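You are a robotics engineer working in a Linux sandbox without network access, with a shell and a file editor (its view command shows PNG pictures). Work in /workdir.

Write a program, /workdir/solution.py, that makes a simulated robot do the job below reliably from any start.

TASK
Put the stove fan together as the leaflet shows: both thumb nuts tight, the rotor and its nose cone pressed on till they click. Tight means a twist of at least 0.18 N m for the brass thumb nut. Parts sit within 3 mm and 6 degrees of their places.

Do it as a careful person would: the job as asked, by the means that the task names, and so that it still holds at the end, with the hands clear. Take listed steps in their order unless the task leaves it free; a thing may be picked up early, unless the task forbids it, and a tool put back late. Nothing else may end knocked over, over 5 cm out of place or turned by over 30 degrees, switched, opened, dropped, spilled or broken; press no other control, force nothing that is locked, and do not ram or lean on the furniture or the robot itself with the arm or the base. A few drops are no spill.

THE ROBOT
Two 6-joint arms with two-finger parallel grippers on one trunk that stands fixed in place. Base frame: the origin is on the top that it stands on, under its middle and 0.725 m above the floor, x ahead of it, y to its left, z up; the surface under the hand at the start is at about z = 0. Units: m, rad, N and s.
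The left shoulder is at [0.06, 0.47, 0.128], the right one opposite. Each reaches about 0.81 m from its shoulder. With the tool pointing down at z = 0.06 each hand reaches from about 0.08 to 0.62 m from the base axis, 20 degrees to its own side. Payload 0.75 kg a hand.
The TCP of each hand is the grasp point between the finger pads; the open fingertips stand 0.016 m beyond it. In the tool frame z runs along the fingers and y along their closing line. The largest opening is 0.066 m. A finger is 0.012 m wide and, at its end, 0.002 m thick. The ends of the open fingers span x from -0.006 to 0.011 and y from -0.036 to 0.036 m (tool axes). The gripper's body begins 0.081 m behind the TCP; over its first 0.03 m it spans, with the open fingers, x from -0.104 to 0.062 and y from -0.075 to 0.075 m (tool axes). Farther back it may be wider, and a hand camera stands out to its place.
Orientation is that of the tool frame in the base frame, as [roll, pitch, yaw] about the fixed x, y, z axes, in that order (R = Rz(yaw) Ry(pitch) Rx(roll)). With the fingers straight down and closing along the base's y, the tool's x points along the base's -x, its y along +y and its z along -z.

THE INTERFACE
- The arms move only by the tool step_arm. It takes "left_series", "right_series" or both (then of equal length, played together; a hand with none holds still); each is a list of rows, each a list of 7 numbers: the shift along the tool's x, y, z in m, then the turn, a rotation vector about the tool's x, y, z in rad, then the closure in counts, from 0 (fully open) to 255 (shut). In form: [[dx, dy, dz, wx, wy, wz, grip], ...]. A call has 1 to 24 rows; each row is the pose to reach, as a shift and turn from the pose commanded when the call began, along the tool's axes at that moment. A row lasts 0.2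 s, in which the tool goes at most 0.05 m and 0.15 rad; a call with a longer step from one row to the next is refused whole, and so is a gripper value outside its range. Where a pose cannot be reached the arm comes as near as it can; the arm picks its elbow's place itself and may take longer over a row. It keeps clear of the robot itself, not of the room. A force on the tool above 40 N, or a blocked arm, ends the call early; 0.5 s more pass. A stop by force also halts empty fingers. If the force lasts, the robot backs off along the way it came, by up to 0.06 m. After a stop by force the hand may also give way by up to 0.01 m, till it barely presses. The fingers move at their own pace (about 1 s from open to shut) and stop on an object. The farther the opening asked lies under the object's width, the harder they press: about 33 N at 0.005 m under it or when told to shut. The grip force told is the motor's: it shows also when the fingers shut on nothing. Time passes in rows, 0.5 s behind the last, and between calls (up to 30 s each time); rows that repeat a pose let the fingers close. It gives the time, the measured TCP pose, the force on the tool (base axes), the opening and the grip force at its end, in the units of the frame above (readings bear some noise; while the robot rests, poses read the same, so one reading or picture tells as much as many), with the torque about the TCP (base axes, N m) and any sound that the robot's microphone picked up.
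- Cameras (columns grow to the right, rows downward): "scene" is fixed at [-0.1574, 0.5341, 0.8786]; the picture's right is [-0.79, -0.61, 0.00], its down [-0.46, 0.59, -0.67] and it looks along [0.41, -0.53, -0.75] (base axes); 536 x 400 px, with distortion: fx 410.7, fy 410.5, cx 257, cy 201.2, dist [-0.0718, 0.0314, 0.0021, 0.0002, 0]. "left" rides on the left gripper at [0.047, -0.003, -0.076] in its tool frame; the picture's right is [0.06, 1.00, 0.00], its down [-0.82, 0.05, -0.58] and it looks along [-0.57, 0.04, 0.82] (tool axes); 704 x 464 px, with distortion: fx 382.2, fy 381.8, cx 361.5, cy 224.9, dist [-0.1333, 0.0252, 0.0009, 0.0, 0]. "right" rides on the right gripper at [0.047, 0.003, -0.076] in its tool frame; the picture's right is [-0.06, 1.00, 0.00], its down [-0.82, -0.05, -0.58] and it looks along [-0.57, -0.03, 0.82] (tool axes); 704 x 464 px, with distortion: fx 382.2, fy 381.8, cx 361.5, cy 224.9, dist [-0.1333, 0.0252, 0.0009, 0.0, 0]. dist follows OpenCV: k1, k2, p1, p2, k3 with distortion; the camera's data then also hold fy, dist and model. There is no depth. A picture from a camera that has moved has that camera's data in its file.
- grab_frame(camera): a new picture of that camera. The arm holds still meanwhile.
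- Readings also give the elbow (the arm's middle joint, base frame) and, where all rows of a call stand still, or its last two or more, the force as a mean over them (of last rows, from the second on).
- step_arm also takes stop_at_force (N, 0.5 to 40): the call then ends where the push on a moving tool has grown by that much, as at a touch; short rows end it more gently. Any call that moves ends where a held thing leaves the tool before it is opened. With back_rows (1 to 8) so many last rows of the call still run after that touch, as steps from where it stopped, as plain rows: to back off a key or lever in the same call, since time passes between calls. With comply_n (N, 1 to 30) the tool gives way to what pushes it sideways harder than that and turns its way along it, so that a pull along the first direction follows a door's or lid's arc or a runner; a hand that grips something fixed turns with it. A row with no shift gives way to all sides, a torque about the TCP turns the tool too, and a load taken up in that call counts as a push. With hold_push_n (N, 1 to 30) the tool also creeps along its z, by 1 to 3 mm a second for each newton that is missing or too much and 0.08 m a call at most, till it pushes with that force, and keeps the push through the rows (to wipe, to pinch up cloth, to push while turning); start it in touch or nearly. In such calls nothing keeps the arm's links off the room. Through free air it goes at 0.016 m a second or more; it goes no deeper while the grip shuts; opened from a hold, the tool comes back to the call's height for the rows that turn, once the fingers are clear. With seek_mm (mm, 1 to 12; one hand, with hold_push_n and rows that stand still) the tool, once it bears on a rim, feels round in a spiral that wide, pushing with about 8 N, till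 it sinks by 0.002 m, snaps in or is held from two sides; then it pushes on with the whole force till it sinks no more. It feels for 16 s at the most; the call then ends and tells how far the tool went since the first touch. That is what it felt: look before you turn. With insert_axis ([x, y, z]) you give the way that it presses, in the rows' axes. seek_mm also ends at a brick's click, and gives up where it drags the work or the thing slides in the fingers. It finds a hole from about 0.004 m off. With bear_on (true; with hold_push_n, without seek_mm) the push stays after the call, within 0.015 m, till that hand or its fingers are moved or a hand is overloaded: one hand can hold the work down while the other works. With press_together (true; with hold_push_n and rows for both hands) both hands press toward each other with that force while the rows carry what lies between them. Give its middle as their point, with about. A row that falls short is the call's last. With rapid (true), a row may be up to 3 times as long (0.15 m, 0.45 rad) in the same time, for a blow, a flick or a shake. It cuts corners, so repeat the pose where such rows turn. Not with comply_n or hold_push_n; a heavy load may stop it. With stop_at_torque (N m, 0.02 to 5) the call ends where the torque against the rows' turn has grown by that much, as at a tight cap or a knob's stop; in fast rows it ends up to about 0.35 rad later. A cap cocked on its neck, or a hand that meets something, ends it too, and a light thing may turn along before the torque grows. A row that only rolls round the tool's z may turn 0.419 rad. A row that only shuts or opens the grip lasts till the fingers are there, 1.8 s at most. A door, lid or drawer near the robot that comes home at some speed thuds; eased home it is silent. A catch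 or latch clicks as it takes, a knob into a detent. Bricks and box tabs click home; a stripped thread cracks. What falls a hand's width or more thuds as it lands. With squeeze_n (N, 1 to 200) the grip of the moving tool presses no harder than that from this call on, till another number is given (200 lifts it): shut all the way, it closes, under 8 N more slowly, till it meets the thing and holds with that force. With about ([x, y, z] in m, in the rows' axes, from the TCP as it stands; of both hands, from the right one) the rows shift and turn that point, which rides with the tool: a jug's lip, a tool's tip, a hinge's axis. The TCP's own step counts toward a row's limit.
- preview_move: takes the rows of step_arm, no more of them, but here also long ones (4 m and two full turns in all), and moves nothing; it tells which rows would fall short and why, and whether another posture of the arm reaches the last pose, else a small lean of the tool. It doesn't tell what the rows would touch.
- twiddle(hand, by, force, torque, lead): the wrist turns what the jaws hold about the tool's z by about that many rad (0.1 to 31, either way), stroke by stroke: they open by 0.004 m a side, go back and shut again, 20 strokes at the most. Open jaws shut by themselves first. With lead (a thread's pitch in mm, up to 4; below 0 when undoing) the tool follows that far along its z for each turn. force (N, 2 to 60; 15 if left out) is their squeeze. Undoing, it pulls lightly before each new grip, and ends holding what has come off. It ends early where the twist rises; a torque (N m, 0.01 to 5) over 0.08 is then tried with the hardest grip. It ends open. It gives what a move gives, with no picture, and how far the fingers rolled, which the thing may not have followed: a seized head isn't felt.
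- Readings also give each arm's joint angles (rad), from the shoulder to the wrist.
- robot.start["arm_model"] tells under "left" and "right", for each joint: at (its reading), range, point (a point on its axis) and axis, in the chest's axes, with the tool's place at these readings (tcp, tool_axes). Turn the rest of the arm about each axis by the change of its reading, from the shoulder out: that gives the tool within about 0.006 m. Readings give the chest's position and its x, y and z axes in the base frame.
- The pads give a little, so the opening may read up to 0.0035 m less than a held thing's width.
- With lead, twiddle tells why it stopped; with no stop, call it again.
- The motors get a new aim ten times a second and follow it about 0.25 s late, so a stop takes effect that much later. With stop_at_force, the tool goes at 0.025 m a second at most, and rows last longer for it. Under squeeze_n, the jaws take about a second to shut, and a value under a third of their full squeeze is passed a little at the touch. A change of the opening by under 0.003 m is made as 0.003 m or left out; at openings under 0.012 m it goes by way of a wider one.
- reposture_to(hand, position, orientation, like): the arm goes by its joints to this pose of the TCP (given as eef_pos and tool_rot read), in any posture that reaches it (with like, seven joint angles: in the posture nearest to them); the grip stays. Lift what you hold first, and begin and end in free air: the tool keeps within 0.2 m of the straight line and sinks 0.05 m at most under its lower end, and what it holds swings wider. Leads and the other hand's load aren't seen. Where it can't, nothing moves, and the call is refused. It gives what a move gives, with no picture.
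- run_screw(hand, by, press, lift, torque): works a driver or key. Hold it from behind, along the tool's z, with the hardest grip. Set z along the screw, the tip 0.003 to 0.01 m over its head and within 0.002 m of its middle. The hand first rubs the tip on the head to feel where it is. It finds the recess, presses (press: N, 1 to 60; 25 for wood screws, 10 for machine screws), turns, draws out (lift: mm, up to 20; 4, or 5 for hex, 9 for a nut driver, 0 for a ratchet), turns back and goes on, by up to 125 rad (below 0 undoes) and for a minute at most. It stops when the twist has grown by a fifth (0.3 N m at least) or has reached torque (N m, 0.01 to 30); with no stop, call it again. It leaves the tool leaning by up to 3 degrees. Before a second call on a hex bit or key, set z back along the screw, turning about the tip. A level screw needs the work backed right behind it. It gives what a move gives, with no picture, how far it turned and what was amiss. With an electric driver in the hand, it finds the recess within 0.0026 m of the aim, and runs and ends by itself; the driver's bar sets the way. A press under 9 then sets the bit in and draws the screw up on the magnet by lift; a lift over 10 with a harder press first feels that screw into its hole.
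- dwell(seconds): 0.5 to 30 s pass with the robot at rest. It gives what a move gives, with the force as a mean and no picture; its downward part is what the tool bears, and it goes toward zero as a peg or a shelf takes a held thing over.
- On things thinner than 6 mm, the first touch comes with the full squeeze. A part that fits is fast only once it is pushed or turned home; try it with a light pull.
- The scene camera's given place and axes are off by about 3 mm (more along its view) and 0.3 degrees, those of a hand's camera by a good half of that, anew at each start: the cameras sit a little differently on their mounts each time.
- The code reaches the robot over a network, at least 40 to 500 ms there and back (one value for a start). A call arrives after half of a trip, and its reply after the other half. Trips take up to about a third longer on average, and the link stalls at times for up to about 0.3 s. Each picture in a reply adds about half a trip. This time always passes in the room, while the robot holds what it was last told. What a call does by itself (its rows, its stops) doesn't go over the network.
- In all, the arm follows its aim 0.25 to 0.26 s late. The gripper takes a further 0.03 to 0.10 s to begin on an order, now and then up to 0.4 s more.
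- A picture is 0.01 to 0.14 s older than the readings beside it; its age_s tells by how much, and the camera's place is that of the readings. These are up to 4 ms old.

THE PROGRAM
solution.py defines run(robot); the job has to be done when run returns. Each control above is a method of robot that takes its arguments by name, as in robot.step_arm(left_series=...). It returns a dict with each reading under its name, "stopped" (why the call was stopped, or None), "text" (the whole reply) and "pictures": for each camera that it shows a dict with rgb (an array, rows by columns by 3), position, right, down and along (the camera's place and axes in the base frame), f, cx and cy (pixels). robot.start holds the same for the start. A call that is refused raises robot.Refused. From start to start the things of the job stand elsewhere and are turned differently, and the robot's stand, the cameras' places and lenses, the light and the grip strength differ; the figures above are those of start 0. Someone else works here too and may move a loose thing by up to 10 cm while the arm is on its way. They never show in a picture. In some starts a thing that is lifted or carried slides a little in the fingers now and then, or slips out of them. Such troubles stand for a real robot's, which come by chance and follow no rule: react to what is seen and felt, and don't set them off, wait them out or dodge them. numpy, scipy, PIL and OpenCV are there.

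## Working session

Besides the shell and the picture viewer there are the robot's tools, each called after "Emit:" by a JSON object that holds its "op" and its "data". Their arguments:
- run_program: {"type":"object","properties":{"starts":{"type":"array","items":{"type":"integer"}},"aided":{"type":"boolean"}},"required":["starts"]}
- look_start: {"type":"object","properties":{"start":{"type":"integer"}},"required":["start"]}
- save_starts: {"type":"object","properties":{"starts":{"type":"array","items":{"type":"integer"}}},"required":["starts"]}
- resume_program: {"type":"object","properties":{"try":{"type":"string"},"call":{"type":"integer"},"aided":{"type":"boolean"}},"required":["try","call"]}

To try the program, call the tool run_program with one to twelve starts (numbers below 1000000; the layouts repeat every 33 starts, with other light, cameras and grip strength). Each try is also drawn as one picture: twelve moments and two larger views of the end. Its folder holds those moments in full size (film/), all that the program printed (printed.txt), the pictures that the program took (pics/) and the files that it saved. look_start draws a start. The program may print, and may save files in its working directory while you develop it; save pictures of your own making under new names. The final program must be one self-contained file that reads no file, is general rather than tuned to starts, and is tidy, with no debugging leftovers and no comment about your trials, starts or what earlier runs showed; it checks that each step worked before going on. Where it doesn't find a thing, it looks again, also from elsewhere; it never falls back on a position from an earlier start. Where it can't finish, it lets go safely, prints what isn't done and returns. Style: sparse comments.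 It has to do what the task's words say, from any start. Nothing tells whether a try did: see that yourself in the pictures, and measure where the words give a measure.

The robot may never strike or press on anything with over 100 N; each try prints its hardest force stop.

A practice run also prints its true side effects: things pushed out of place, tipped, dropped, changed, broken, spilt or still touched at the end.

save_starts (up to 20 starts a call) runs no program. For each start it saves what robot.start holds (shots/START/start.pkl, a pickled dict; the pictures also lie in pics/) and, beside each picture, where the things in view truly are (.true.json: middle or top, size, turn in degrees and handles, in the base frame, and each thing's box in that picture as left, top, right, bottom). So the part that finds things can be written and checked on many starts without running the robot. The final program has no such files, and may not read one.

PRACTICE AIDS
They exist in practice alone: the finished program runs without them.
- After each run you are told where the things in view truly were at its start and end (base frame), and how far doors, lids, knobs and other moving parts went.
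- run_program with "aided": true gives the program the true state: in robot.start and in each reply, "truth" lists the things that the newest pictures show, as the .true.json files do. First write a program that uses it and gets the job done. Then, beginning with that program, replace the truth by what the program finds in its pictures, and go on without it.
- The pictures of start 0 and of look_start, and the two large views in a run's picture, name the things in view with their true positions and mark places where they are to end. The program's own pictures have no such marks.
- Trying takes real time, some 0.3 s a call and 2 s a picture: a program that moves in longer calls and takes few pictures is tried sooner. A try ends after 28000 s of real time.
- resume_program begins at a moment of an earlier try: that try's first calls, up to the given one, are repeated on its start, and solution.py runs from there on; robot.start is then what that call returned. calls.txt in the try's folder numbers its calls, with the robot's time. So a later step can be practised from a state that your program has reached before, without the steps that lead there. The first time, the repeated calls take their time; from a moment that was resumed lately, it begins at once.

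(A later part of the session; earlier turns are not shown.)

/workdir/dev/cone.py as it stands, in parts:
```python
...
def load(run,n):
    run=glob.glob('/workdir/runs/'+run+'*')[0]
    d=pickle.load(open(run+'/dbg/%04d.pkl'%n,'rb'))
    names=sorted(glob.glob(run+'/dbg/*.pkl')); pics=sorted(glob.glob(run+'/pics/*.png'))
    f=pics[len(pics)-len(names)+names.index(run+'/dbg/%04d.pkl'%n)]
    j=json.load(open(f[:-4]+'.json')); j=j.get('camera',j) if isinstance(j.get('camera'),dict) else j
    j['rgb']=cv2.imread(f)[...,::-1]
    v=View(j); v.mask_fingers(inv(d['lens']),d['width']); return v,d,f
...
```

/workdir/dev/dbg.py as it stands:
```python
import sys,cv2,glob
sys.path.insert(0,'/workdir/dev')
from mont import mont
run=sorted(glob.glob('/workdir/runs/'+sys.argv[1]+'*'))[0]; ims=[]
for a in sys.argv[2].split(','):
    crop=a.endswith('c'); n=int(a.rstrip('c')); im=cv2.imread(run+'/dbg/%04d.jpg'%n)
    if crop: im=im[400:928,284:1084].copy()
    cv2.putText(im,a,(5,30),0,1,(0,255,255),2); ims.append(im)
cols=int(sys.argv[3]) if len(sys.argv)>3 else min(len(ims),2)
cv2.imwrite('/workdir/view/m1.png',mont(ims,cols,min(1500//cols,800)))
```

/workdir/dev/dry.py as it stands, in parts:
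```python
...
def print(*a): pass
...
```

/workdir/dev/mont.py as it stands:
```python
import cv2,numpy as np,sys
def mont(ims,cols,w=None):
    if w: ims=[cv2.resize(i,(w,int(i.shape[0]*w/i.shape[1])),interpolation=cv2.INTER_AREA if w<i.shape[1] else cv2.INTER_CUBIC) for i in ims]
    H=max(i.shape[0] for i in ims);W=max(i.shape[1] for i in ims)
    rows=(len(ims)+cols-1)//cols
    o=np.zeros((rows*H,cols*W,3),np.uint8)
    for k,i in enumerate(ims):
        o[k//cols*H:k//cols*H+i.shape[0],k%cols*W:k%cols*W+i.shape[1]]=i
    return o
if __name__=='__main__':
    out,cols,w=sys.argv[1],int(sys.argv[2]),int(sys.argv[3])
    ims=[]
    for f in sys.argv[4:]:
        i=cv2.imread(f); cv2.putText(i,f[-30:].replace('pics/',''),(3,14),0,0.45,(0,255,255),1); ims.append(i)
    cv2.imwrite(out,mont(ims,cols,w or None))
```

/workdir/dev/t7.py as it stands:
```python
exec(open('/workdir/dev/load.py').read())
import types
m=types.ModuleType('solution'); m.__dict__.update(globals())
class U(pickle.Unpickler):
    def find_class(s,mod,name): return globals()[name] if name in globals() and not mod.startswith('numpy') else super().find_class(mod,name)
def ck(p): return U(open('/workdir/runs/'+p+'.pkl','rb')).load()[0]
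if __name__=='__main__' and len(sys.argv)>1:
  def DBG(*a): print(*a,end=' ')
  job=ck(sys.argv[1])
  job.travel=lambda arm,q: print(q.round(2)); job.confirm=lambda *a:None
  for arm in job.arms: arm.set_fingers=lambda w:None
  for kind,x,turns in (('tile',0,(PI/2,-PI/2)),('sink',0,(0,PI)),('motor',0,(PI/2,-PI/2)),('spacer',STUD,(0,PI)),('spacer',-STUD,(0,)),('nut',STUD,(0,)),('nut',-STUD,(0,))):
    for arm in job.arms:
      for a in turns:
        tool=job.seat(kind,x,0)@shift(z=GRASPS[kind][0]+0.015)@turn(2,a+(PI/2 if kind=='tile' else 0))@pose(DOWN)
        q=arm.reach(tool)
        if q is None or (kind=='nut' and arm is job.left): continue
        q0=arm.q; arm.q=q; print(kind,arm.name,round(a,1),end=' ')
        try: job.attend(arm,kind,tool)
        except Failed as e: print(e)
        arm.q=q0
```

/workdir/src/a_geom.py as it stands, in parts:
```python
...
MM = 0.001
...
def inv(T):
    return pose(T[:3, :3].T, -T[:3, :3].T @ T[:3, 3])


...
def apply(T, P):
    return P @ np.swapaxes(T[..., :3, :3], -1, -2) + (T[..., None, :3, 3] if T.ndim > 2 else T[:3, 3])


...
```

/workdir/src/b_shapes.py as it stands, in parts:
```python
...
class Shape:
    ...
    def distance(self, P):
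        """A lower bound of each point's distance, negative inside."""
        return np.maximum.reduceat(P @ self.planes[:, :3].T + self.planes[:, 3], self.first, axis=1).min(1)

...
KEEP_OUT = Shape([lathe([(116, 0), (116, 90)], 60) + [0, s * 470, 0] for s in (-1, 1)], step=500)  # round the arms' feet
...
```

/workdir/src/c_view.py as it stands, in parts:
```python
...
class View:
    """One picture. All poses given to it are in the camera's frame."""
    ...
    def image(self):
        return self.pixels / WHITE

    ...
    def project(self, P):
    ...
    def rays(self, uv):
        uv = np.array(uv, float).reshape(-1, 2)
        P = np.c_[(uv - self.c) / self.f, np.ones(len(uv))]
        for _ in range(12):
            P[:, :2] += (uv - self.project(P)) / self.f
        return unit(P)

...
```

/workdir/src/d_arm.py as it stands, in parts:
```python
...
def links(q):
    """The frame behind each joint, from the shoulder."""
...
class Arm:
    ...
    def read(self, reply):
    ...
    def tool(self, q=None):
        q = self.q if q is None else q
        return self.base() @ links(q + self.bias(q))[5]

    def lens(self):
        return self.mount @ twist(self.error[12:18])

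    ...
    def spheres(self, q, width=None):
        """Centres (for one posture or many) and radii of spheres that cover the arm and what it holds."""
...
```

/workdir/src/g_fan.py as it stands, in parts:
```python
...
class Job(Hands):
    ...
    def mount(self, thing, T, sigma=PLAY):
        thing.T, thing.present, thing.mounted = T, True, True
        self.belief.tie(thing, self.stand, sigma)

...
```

```bash
cd /workdir/runs; grep -v -e settle -e cand 033_start51/log.txt | awk '/===== fitting the tile/,/===== fitting the sink/' | cut -c1-150 | head -52; grep -e 'in motor' -e 'result motor' -e lies -e aimed 033_start48/log.txt | sed -n '/motor/p;/lies/p' | cut -c1-60 | tr -s ' '; grep -e 'in motor' -e 'result motor' -e lies -e 'on the fan' 033_start50/log.txt | cut -c1-80| tr -s ' '
```

```text
===== fitting the tile call 171
178 look left stand 0.68 sink 0.68
181 look left stand 0.63 sink 0.67
185 look left tile 0.85 rest 0.83 sink 0.73 motor 0.61 strap 0.59 spacer 0.74
187 look left tile 0.82 rest 0.83 sink 0.71 motor 0.62 strap 0.54 spacer 0.68
   [189] left hand out of reach, approached as far as the arm can: row 5 (row 5: the arm would meet the robot's body; short by 0.003 m and 0.0 rad)
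   [190] left hand out of reach, approached as far as the arm can: row 1 (row 1: the arm would meet the robot's body; short by 0.006 m and 0.0 rad)
   [191] left hand out of reach, approached as far as the arm can: row 1 (row 1: the arm would meet the robot's body; short by 0.009 m and 0.0 rad)
   [192] left hand out of reach, approached as far as the arm can: row 1 (row 1: the arm would meet the robot's body; short by 0.009 m and 0.0 rad)
   [193] left hand out of reach, approached as far as the arm can: row 1 (row 1: the arm would meet the robot's body; short by 0.009 m and 0.0 rad)
   [194] left hand out of reach, approached as far as the arm can: row 1 (row 1: the arm would meet the robot's body; short by 0.008 m and 0.0 rad)
   [195] left hand out of reach, approached as far as the arm can: row 1 (row 1: the arm would meet the robot's body; short by 0.009 m and 0.0 rad)
   [196] left hand out of reach, approached as far as the arm can: row 1 (row 1: the arm would meet the robot's body; short by 0.009 m and 0.0 rad)
   [197] left hand out of reach, approached as far as the arm can: row 1 (row 1: the arm would meet the robot's body; short by 0.009 m and 0.0 rad)
   [198] left hand out of reach, approached as far as the arm can: row 1 (row 1: the arm would meet the robot's body; short by 0.008 m and 0.0 rad)
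   [199] left hand out of reach, approached as far as the arm can: row 1 (row 1: the arm would meet the robot's body; short by 0.009 m and 0.0 rad)
   [200] left hand out of reach, approached as far as the arm can: row 1 (row 1: the arm would meet the robot's body; short by 0.008 m and 0.0 rad)
   [201] left hand out of reach, approached as far as the arm can: row 1 (row 1: the arm would meet the robot's body; short by 0.009 m and 0.0 rad)
   [202] left hand out of reach, approached as far as the arm can: row 1 (row 1: the arm would meet the robot's body; short by 0.009 m and 0.0 rad)
   [203] left hand out of reach, approached as far as the arm can: row 1 (row 1: the arm would meet the robot's body; short by 0.009 m and 0.0 rad)
   [204] left hand out of reach, approached as far as the arm can: row 1 (row 1: the arm would meet the robot's body; short by 0.009 m and 0.0 rad)
   [205] left hand out of reach, approached as far as the arm can: row 1 (row 1: the arm would meet the robot's body; short by 0.008 m and 0.0 rad)
   [206] left hand out of reach, approached as far as the arm can: row 1 (row 1: the arm would meet the robot's body; short by 0.008 m and 0.0 rad)
   [207] left hand out of reach, approached as far as the arm can: row 1 (row 1: the arm would meet the robot's body; short by 0.008 m and 0.0 rad)
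   [208] left hand out of reach, approached as far as the arm can: row 1 (row 1: the arm would meet the robot's body; short by 0.009 m and 0.0 rad)
   [209] left hand out of reach, approached as far as the arm can: row 1 (row 1: the arm would meet the robot's body; short by 0.009 m and 0.0 rad)
   [210] left hand out of reach, approached as far as the arm can: row 1 (row 1: the arm would meet the robot's body; short by 0.009 m and 0.0 rad)
   [211] left hand out of reach, approached as far as the arm can: row 1 (row 1: the arm would meet the robot's body; short by 0.009 m and 0.0 rad)
   [212] left hand out of reach, approached as far as the arm can: row 1 (row 1: the arm would meet the robot's body; short by 0.009 m and 0.0 rad)
   [213] left hand out of reach, approached as far as the arm can: row 1 (row 1: the arm would meet the robot's body; short by 0.009 m and 0.0 rad)
   [214] left hand out of reach, approached as far as the arm can: row 1 (row 1: the arm would meet the robot's body; short by 0.009 m and 0.0 rad)
   214 lower 18.5 0.0
   [215] left hand out of reach, approached as far as the arm can: row 10 (row 10: the arm would meet the robot's body; short by 0.004 m and 0.017 rad
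   215 lower 17.8 56.3
Trouble while fitting the tile: the tile cannot be reached by the fingers
   at pick:1347 < bring:1696 < fit_part:1741 < work:2098 Lost
===== getting the hands clear call 215
===== finding the tile call 220
 281 tile on rest 824.4
===== fitting the tile call 281
 281 move tile left (0.25, -0.25, 0.45, -0.45) [154.6 327.7] [130. 240.]
286 look left tile 0.98 sink 0.75 strap 0.67 spacer 0.75 rest 0.84
288 look left tile 0.99 sink 0.76 strap 0.64 spacer 0.71 rest 0.80
   290 lower 7.5 0.0
   291 lower -0.3 -0.4
 292 grip tile 38.9 [ 0.6  0.7 -0.2  0.8  0.4 -2. ]
293 hold tile 0.98 [ 0.4  0.4 -0.2  0.3 -5.2 -2.7] w 38.9
297 hold tile 0.96 [-0.  -0.   0.2  0.1 -1.9  0.8] w 38.9
   298 lower 13.0 0.0
   299 lower 10.6 2.5
   300 lower 10.1 11.3
306 look left tile 0.98 sink 0.62 spacer 0.79 rest 0.74
 176 lies [76.3 61. 62.3 61.1 67.3]
 286 in motor [ 0.4 -0.3 1.2 -0.6 -1.7 -1.8]
 308 in motor [ -0.5 0.6 2.6 -19. 4.2 2.6]
 321 in motor [ 0.4 1. 2.6 3.2 -2. -1.9]
 331 in motor [ 0.4 0.4 2.7 6.6 -1.2 -2.2]
 354 in motor [ 0.9 0.6 2.6 2.7 -0.4 -0.6]
 369 in motor [ 0.5 -0.4 1.4 6. -0.5 -1.4]
 378 in motor [-0.3 1.5 2.3 5.8 -1.2 -1. ]
 395 in motor [ 0.9 -0.1 1.4 6.1 -1.2 -0.3]
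 412 in motor [0.3 0.1 1.4 3.6 0.5 0.7]
 428 in motor [ 0.7 1. 2.5 3.4 -5.1 0.2]
 440 in motor [ 0.3 0.2 2.9 2.7 1. -0.7]
 512 in motor [ 0.8 0.1 -0.3 -4.8 -2.6 0.4]
 518 lies [75.7 47.7 36. 44.9 40.8]
 520 result motor [ -0.4 0.3 0.5 -7.4 33.9 -12.6]
 199 lies [83.9 59.4 51.3 58.8 65.3]
 299 in motor [ 0. 1. 2.4 3.2 -4.9 2.2]
 317 in motor [ 0.5 -1.1 -1.6 7.3 -6.5 1.3]
 323 lies [78.4 49.2 36.8 60.3 39.4]
 325 result motor [ 0.8 1.6 -0.7 11.3 -0. 9.5]
 344 on the fan motor [np.float64(0.74), np.float64(0.76)]
 344 result motor [ 0.8 -1.7 -0.8 -23.2 -1.4 5.1]
 387 in motor [-0.8 -0.2 -1.1 13.7 3.8 -3.9]
 393 lies [78.3 34.5 37.8 49.4 27.9]
 395 result motor [-0.1 -1.2 0.2 4.7 -3.4 18.9]
```

```bash
cd /workdir/runs; grep -v -e settle -e cand 033_start51/log.txt | awk '/^306 look/,/===== fitting the sink/' | cut -c1-175 | head -22; grep -v -e settle 033_start48/log.txt | grep -e 'grip motor' -e 'hold motor' | cut -c1-75 | sed -n '1,4p'; python3 -c "
import cv2,numpy as np
a=[cv2.imread('/workdir/runs/033_start48/dbg/%04d.jpg'%n)[500:880,460:900] for n in (286,331,512)]
cv2.imwrite('/workdir/view/m1.png',np.hstack(a))"; grep -c 'out of reach' 03[123]*/log.txt | grep -v ':0'
```

```text
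306 look left tile 0.98 sink 0.62 spacer 0.79 rest 0.74
310 look left stand 0.70 sink 0.69 tile 0.75
313 look left stand 0.62 sink 0.68 tile 0.66
319 look left tile 0.86 sink 0.64 motor 0.64 spacer 0.77 rest 0.74
321 look left tile 0.81 sink 0.65 motor 0.66 spacer 0.69 rest 0.71
   323 lower 7.1 0.0
   324 lower 2.1 8.9
   325 lower 2.1 15.4
 326 grip tile 38.9 [ 1.3  1.5  2.  -8.8  6.8 -3.2]
327 hold tile 0.95 [-0.1  0.3 -0.3 -1.8 -0.3  0.5] w 38.9
333 hold tile 0.91 [ 0.2 -0.   0.1 -0.2 -4.2 -0.1] w 38.9
 333 witness 30.0 100.0 300.0 800.0 200.0
337 look right stand 0.84
339 hold tile 0.87 [  0.2   0.   -0.   -0.4 -10.1  -0.5] w 38.9
339 look left stand 0.70 sink 0.59 spacer 0.20
340 look right stand 0.85
340 cross 0.81 [ 0.3  0.  -0.6]
365 aimed [-1.2 -0.3  7.6 -2.4 22.6  1.4]
   365 lower 13.5 0.0
   366 lower 6.0 3.5
   367 lower 6.0 15.3
   368 lower 5.9 18.3
 72 grip motor 27.0 [ 0.3  0.1 -1.2 -0.1 -0.1  0.7]
73 hold motor 0.68 [-2.  -0.1  1.9  1.4 19.5 -2.6] w 27.0
76 hold motor 0.70 [-0.1 -0.2  0.2 -0.5 -1.4  3.7] w 27.0
 252 grip motor 27.0 [ 0.4 -0.  -0.3  1.6 -5.5 -1.1]
033_start51/log.txt:27
```

View /workdir/view/m1.png

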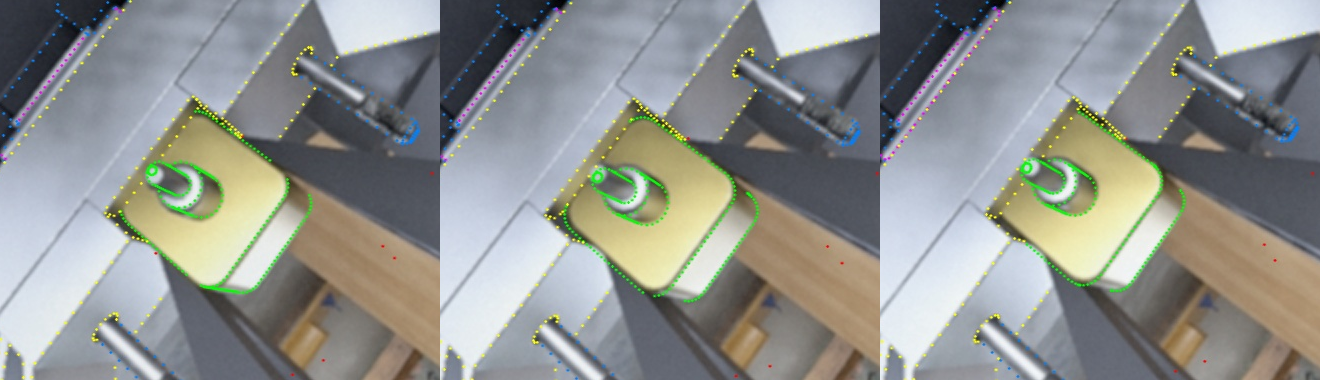

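```bash
cd /workdir/dev; export OMP_NUM_THREADS=1 OPENBLAS_NUM_THREADS=1; cat > t17.py <<'E'
__name__='x'; exec(open('/workdir/dev/t7.py').read())
ims=[];out=[]
for run in sorted(glob.glob('/workdir/runs/03[1-9]*')):
    cks=sorted(glob.glob(run+'/ck*.pkl'))
    if len(cks)<12: continue
    job=ck(cks[-1][14:-4]); early=ck(cks[4][14:-4]); st,vs=pickle.load(open(run+'/survey62.pkl','rb')); print(run[-7:],end=' ')
    for arm,a0 in zip(job.arms,early.arms):
        views=[View(d['pic']) for d in vs if d['arm']==arm.name]; v=views[0]
        g=np.percentile([x.image.mean(2)/np.median(x.image) for x in views],70,axis=0)
        pts=[]
        for s in (-1,1):
            u=v.project(apply(inv(arm.mount),np.array([7,s*33.5,14])*MM)); x0,y0=np.rint(u).astype(int)-30
            c=cv2.resize(g[y0:y0+61,x0:x0+61],None,fx=4,fy=4,interpolation=cv2.INTER_CUBIC); th=0.7*np.percentile(c,85)
            y,x=np.nonzero(c<th); k=np.argmax(y-s*x*0.3); pts.append(((x[k]+.5)/4-.5+x0,(y[k]+.5)/4-.5+y0))
            if len(ims)<6: im=cv2.cvtColor(np.uint8(np.clip(c*150,0,255)),8); cv2.circle(im,(int(x[k]),int(y[k])),3,(0,255,0)); ims.append(im)
        r=v.rays(pts)@arm.lens()[:3,:3].T; r=r/r[:,2:]; d=0.066/(r[1,1]-r[0,1]); P=r.mean(0)*d
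        print(((P+arm.lens()[:3,3])*1e3),'e%.1f'%(arm.lens()[2,3]*1e3+76),'early%.1f'%(a0.lens()[2,3]*1e3+76),end=' | '); out.append(np.r_[P+arm.lens()[:3,3],P+arm.mount[:3,3],P+a0.lens()[:3,3]])
    print()
print(np.mean(out,0)*1e3,np.std(out,0)*1e3)
cv2.imwrite('/workdir/view/m1.png',mont(ims,6,200))
E
python3 t17.py | tr -s ' '
```

```text
_start1 [ 0.6 0.4 15.5] e0.5 early-0.2 | [-2.5 0.1 10.6] e-0.7 early-1.4 | 
start11 [-0.4 0.1 15.7] e1.1 early1.0 | [-1.9 0.1 15. ] e-1.2 early-0.8 | 
_start7 [-0.1 -0.2 15.4] e2.1 early0.5 | [-1.2 0.3 15.6] e-2.9 early-2.4 | 
_start8 [-1. -0. 15.1] e0.1 early0.3 | [-1.8 0.1 12. ] e-1.1 early-0.7 | 
start13 [-2.2 0.1 14.8] e0.7 early0.6 | [-2. 0.2 14.1] e-1.0 early-0.8 | 
start14 [-1.6 -0.3 16. ] e-3.3 early-2.2 | [-1.8 -0.3 12.9] e-1.3 early-1.0 | 
start16 [-1.8 0. 16. ] e1.3 early0.9 | [-1.9 -0.1 12.6] e-3.4 early-3.4 | 
start19 [-2. 0.1 14.2] e-0.4 early0.9 | [-2.1 0.1 12.8] e0.4 early0.8 | 
start21 [-1.8 0.4 14.8] e0.6 early0.2 | [-1.8 0.1 12.2] e-1.7 early-0.3 | 
start24 [-2.3 0.4 14.4] e-1.7 early-1.3 | [-1.9 0. 14.3] e1.3 early1.7 | 
start25 [-1.8 0.5 14.5] e-4.9 early-1.8 | [-1.9 -0.1 14.8] e1.1 early1.0 | 
start28 [-1.9 0.1 16.4] e2.2 early1.2 | [-2.2 0.4 12.4] e-0.0 early0.2 | 
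start33 [-3. 0.1 12.6] e-0.2 early-0.2 | [-2.3 0.1 16. ] e1.5 early1.6 | 
start35 [-2.3 0. 13.7] e2.8 early0.9 | [-2.1 0. 13.6] e-1.2 early-0.8 | 
start38 [-1.7 0. 14.7] e4.0 early4.1 | [-1.8 -0.2 11.6] e0.1 early0.7 | 
start39 [-1. -0.1 15.6] e-1.7 early-0.7 | [-1.9 0. 14.1] e1.1 early1.0 | 
start42 [-2.7 0. 10. ] e-1.6 early-0.6 | [-2.6 -0.2 10.5] e-1.6 early-2.1 | 
start45 [-0.9 -0.2 16.1] e-1.7 early-1.3 | [-1.3 -0.2 15. ] e1.1 early0.7 | 
start48 [-2. 0. 14.6] e-1.1 early-0.8 | [-1.7 -0.1 15.1] e-1.6 early-2.1 | 
start50 [-0.2 0.6 15.7] e-5.0 early-3.8 | [-2.5 -0.1 10.4] e-0.9 early-0.7 | 
start51 [-1.4 0.5 14.4] e-2.0 early-0.3 | [-1.8 0.2 14.8] e0.0 early-0.3 | 
start53 [-1.8 -0.1 14.9] e-1.1 early0.4 | [-2.4 -0.2 11.5] e-0.2 early0.2 | 
[-1.7 0.1 14. -2.3 0.3 14.7 -1.7 0. 14.3] [0.7 0.2 1.7 1.2 1.2 2.3 0.8 0.3 1.9]
```

View /workdir/view/m1.png

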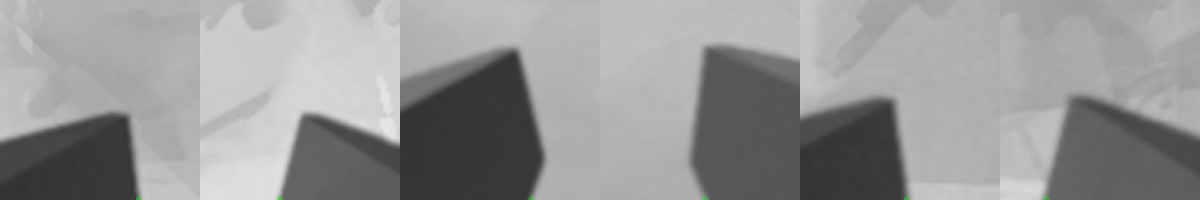

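```bash
cd /workdir/dev; export OMP_NUM_THREADS=1 OPENBLAS_NUM_THREADS=1; sed -i 's/k=np.argmax(y-s\*x\*0.3)/k=np.argmin(y+s*x*0.8)/; s/np.array(\[7,s\*33.5,14\])/np.array([0,s*33.5,14])/' t17.py; python3 t17.py | tr -s ' ' | sed 's/early[-0-9.]*//g'
```

```text
_start1 [ 8.4 0.4 15.2] e0.5  | [ 5.8 0.2 15.5] e-0.7  | 
start11 [ 8.5 -0.1 16. ] e1.1  | [ 8.3 0.3 15.5] e-1.2  | 
_start7 [ 8. -0.3 15.3] e2.1  | [ 8.5 0.4 15.2] e-2.9  | 
_start8 [ 8.5 -0.1 14.7] e0.1  | [ 7.2 0.3 15.2] e-1.1  | 
start13 [ 7.7 0.1 16.3] e0.7  | [ 7.7 0.3 16.3] e-1.0  | 
start14 [ 8.2 -0.2 15.7] e-3.3  | [ 7.8 -0. 15.2] e-1.3  | 
start16 [ 8.4 -0.2 16.1] e1.3  | [ 8.1 0.2 15. ] e-3.4  | 
start19 [ 7.8 0.1 15.8] e-0.4  | [ 7.1 0.3 15.3] e0.4  | 
start21 [ 8. 0.2 16.3] e0.6  | [ 7.7 0.2 14.6] e-1.7  | 
start24 [ 7.5 0.2 16.7] e-1.7  | [ 7.9 0.3 15.6] e1.3  | 
start25 [ 8.5 0.1 15.5] e-4.9  | [ 8.2 -0.2 15.5] e1.1  | 
start28 [ 8.1 0.1 16.5] e2.2  | [ 6.8 0.5 15.7] e-0.0  | 
start33 [ 6.4 0. 15.3] e-0.2  | [ 7.9 0.3 16.5] e1.5  | 
start35 [ 6.8 -0. 16.2] e2.8  | [ 7.6 0.2 15.7] e-1.2  | 
start38 [ 8. -0. 15.7] e4.0  | [ 7.1 -0.2 15. ] e0.1  | 
start39 [ 8.3 -0.1 15.2] e-1.7  | [ 7.7 0.1 15.9] e1.1  | 
start42 [ 4.8 -0. 16.6] e-1.6  | [ 5.5 0.1 15.7] e-1.6  | 
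start45 [ 8.3 -0.2 15.8] e-1.7  | [ 8.7 -0.2 14.7] e1.1  | 
start48 [ 7.7 -0.3 16.9] e-1.1  | [ 8.4 0.1 15.2] e-1.6  | 
start50 [ 8.2 0.4 15.6] e-5.0  | [ 5.8 -0.1 15.2] e-0.9  | 
start51 [ 8.8 0.4 15.1] e-2.0  | [ 8.5 0.4 14.5] e0.0  | 
start53 [ 8.6 -0.3 15.1] e-1.1  | [ 6.3 0. 15.6] e-0.2  | 
[ 7.7 0.1 15.6 7.1 0.3 16.2 7.7 0. 15.8] [0.9 0.2 0.6 1.2 1.2 1.8 1. 0.3 0.9]
```

```bash
cd /workdir/runs; grep -v -e cand 033_start51/log.txt | awk '/^340 cross/,/^365 aimed/' | cut -c1-130 | tr -s ' ' | sed -n '2,5p;22,26p'; grep -v -e settle -e cand 033_start51/log.txt | awk '/368 lower/,/===== fitting the sink/' | cut -c1-230 | head -12; grep -e '^3[4-7][05] ' -e '^37[0-3] ' 033_start51/lag.txt | awk '{printf "%s q %.2f %.2f %.2f %.2f %.2f %.2f F %s %s %s\n",$1,$3,$4,$5,$6,$7,$8,$21,$22,$23}'; cd ../dev; python3 dbg.py 033_start51 369,370 2
```

```text
 340 settle [ 0.9 -0.7 0. -3.3 0.2 -0.2] [ 1.8 -18.2 -1.1 -1. -2.7 2.1] 9.0
 341 settle [ 4.6 -20.4 0. -95.2 -17.2 1.7] [ 1.8 -17.6 0.3 -5.9 -96.6 0.6] 8.3
 342 settle [ 4.5 -19.2 0. -89.2 -17.6 -1. ] [ 1.5 -17.5 -0. -4.1 -90.8 2.6] 8.4
 343 settle [ 4.5 -18.8 0. -87.7 -17.3 -2.8] [ 1.6 -17.6 0.4 -4. -89.4 4.6] 8.3
 360 settle [ 1.5 -6.7 0. -34. -5. -1.1] [ 1.2 -17.6 3.4 -3.2 -35.5 2.6] 7.4
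 361 settle [ 0.9 -3.4 0. -18.9 -1.5 -0.6] [ 1.6 -17.3 3.1 -3. -19.9 2.6] 7.4
 362 settle [ 0.7 -2.4 0. -14.4 -0.4 -0.6] [ 1.5 -17.9 3.4 -3.1 -15.3 2.6] 7.6
 363 settle [ 0.3 -1.4 0. -9.6 0.9 -0.9] [ 1.3 -17.8 3.4 -3.2 -10.4 2.6] 7.5
 364 settle [ 0.7 -1.9 0. -11.9 0.1 1.6] [ 1.8 -17.5 3.2 -3. -12.7 0.6] 7.4
   368 lower 5.9 18.3
369 hold tile 0.76 [ 0.4 -0.  -0.8 -0.3 -1.6 -0.8] w 38.9
369 look left stand 0.72 sink 0.61 spacer 0.05
370 look right stand 0.84
370 cross 0.81 [-0.1 -0.  -0. ]
 370 in tile [-2.  -0.7  0.6  0.7 11.3  1.4]
372 hold tile 0.83 [ 0.4  0.  -0.7  1.8 -6.8  0.5] w 38.9
372 look left stand 0.72 sink 0.58 spacer 0.20
373 look right stand 0.85
373 cross 0.85 [-0.1 -0.   0.2]
378 aimed [ 0.  -0.6  7.1 -4.8 14.   0.2]
   378 lower 13.0 0.0
345 q -1.33 0.43 1.29 0.04 1.31 -1.36 F 0.2369048675035891 -1.111348195959123 -1.77491423718776
350 q -1.33 0.43 1.29 0.04 1.32 -1.37 F 0.012082584787779273 -0.3743034301492196 -0.41243479729589144
355 q -1.33 0.43 1.29 0.04 1.34 -1.37 F 0.1090953578244128 -0.3012962988316183 -0.49654275419435867
360 q -1.33 0.43 1.29 0.04 1.35 -1.36 F 0.2939966876244523 -0.017748084263293842 0.22917792367725004
365 q -1.33 0.43 1.29 0.04 1.38 -1.37 F -0.5654487126843937 -0.4014670449316216 -1.2433571511745003
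371 q -1.33 0.43 1.28 0.04 1.39 -1.37 F -0.19130316085525634 -1.2015202596171295 -0.5623865514478512
375 q -1.33 0.43 1.28 0.04 1.39 -1.37 F -0.025481649439567156 -1.4211023727786332 -1.2938338796714102
```

View /workdir/view/m1.png

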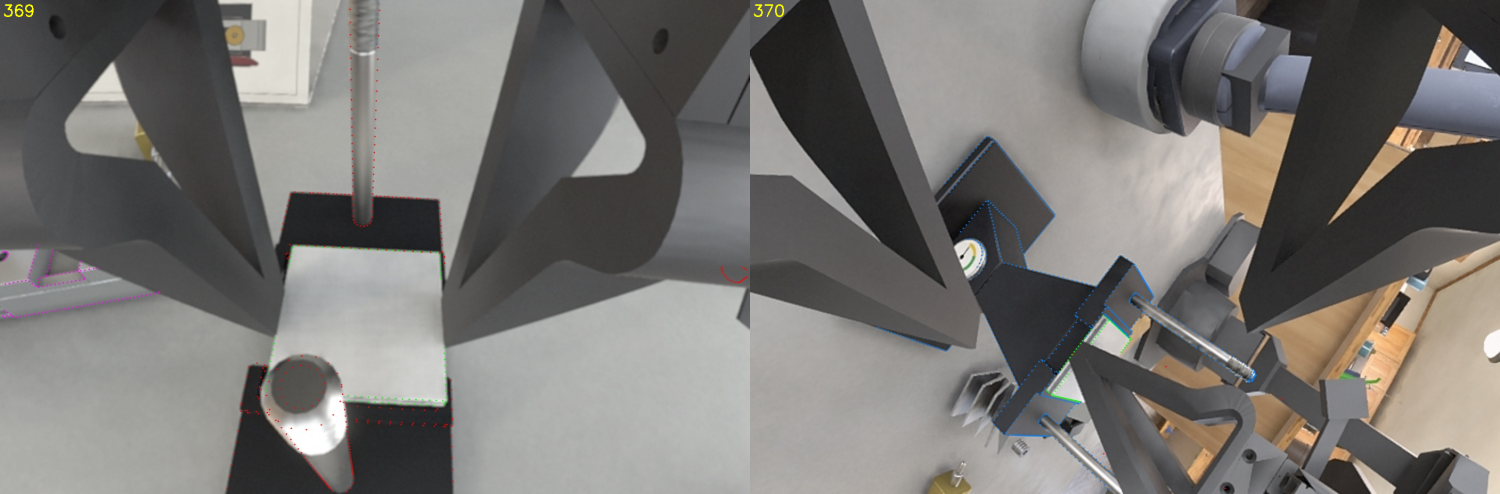

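```bash
cd /workdir/runs; grep -B5 -A2 'was stopped' 033_start51/log.txt | cut -c1-150 | tr -s ' '; cd ../dev; cat guard.py | head -30; cat > t18.py <<'E'
__name__='x'; exec(open('/workdir/dev/t7.py').read())
job=ck('033_start51/ck0215'); arm=job.left
for l in open('/workdir/runs/033_start51/lag.txt'):
    a=np.array(l.split(),float)
    if a[0] in (188,189,200,215):
        q=a[2:8]; c,r=arm.spheres(q,0.066); d=KEEP_OUT.distance(c)-r; k=d.argmin()
        print(a[0],q*1e3,d.min()*1e3,c[k]*1e3,apply(inv(arm.tool(q)),c[k])*1e3,r[k],arm.tool(q)[:3,3]*1e3,(arm.shoulder@links(q)[5])[:3,3]*1e3,arm.tool(q)[:3,0])
E
python3 t18.py
```

```text
 394 settle [-9.2 21. 0. 35.7 15.7 -9.9] [ -4.9 -50.5 84.6 -6.4 6. 5.9] -0.8
 395 settle [-9.1 20.6 0. 33.8 16.1 -9.4] [ -4.6 -49.9 84.2 -7.3 4.4 5.9] -0.9
 396 settle [-8.8 20.3 0. 32.6 15.6 -7.1] [ -4.2 -49.8 84. -7.2 3.2 3.9] -0.9
 397 settle [-8.8 20.3 0. 32.6 15.6 -7.1] [ -4.2 -49.8 84. -7.2 3.2 3.9] -0.9
 [398] stopped in row 4 (left hand): the force on the tool passed its limit at 40 N (the readings are from after the stop); the commanded pose is no
Trouble while fitting the tile: the left arm was stopped: stopped in row 4 (left hand): the force on the tool passed its limit at 40 N (the readings a
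 at finish:640 < send:656 < nudge:716 < settle:746 < lead_in:1720 < fit_part:1743 Failed
===== getting the hands clear call 398
import sys,re; sys.argv=sys.argv[:1]
exec(open('/workdir/dev/t7.py').read())
job=ck('029_start2/ck0000'); arm=job.left
G=pickle.load(open('/workdir/runs/030_start2/guard.pkl','rb'))
print(Counter((p,re.sub(r'[\d.]+','#',t)[:90]) for p,q,t in G).most_common(8))
for part in (0,1):
    D=[(q,'row 3' in t) for p,q,t in G if p==part and ('row 3' in t or 'every' in t) and 'row 1' not in t]
    c,rad=arm.spheres(np.array([q for q,_ in D]),0.066); bad=np.array([b for _,b in D])
    d=np.array([(FIXTURES.distance(x)-rad).min() for x in c])
    print(part,'bad',np.histogram(d[bad],np.arange(-0.04,0.065,0.005))[0],'\n   ok',np.histogram(d[~bad],np.arange(-0.04,0.065,0.005))[0])
    if part==0:
        C=c-arm.shoulder[:3,3]*[1,1,0]; best=[]
        for r1,z1,r2,z2,sq in product(np.arange(0.09,0.16,0.005),np.arange(0.0,0.12,0.01),np.arange(0.06,0.125,0.005),(0.13,0.16,0.2,0.3),(0,)):
            r=norm(C[...,:2]) if not sq else abs(C[...,:2]).max(-1)
            e=(np.minimum(np.maximum(r-r1,C[...,2]-z1),np.maximum(r-r2,C[...,2]-z2))-rad).min(1)
            best.append((((e>0)&bad).sum()*3+((e<0)&~bad).sum(),((e>0)&bad).sum(),round(r1,3),round(z1,3),round(r2,3),z2,sq))
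        for b in sorted(best)[:6]: print(*b)
        print(bad.sum(),len(bad))
R=np.array([[-0.06, -0.13, 2.7, -0.84, 1.21, 2.63],[-0.27, 0.15, 2.56, 0.68, 1.2, -2.82],[0.33, -0.35, 2.53, 0.05, 1.15, -1.27],[-1.93, -0.19, 2.72, 0.88, 0.9, 0.8],[-2.32, -0.07, 2.63, 0.79, 1.27, -2.6],[-2.21, -0.14, 2.6, 0.7, 1.3, -2.23],[-2.26, -0.04, 2.6, 0.82, 1.26, -2.6]])
D=[(q,'row 3' in t) for p,q,t in G if p==0 and ('row 3' in t or 'every' in t) and 'row 1' not in t]
Q=np.vstack([[q for q,_ in D],R]); bad=np.r_[[b for _,b in D],[True]*len(R)]
c,rad=arm.spheres(Q,0.066); C=c-arm.shoulder[:3,3]*[1,1,0]; r=norm(C[...,:2])
for r1,z1,r2,z2 in ((0.115,0.09,0.07,0.15),(0.115,0.09,0.1,0.15),(0.12,0.09,0.1,0.15),(0.125,0.09,0.1,0.15)):
    e=(np.minimum(np.maximum(r-r1,C[...,2]-z1),np.maximum(r-r2,C[...,2]-z2))-rad).min(1)
    print(r1,r2,e[-7:]*1e3,np.sort(e[:-7][bad[:-7]])[-8:]*1e3,((e<0.008)&~bad).sum())
188.0 [-1047.   -541.5  2614.9    35.   1047.6  -649. ] 15.937515288272454 [161.3 370.6 113.2] [ 14.7  42.8 -40.2] 0.01 [157.  325.4  73.1] [147.1 331.4  71.7] [-0.9  0.4 -0. ]
189.0 [-1047.1  -477.9  2684.4    37.9   883.2  -651. ] 7.430037703512747 [159.3 375.2 106.4] [ 19.7  46.8 -62.2] 0.014 [159.  322.7  45.6] [148.5 328.5  44.3] [-0.9  0.4 -0. ]
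200.0 [-1047.   -475.9  2685.7    38.    879.7  -651. ] 7.4422551108187225 [159.3 375.2 105.7] [ 19.7  46.8 -62.2] 0.014 [159.  322.7  45. ] [148.6 328.5  43.7] [-0.9  0.4 -0. ]
215.0 [-1048.7  -475.9  2688.2    38.3   878.   -653. ] 6.825432310074845 [158.8 375.6 105.2] [ 19.7  46.8 -62.2] 0.014 [158.5 323.1  44.4] [148.  328.9  43. ] [-0.9  0.4 -0. ]
```

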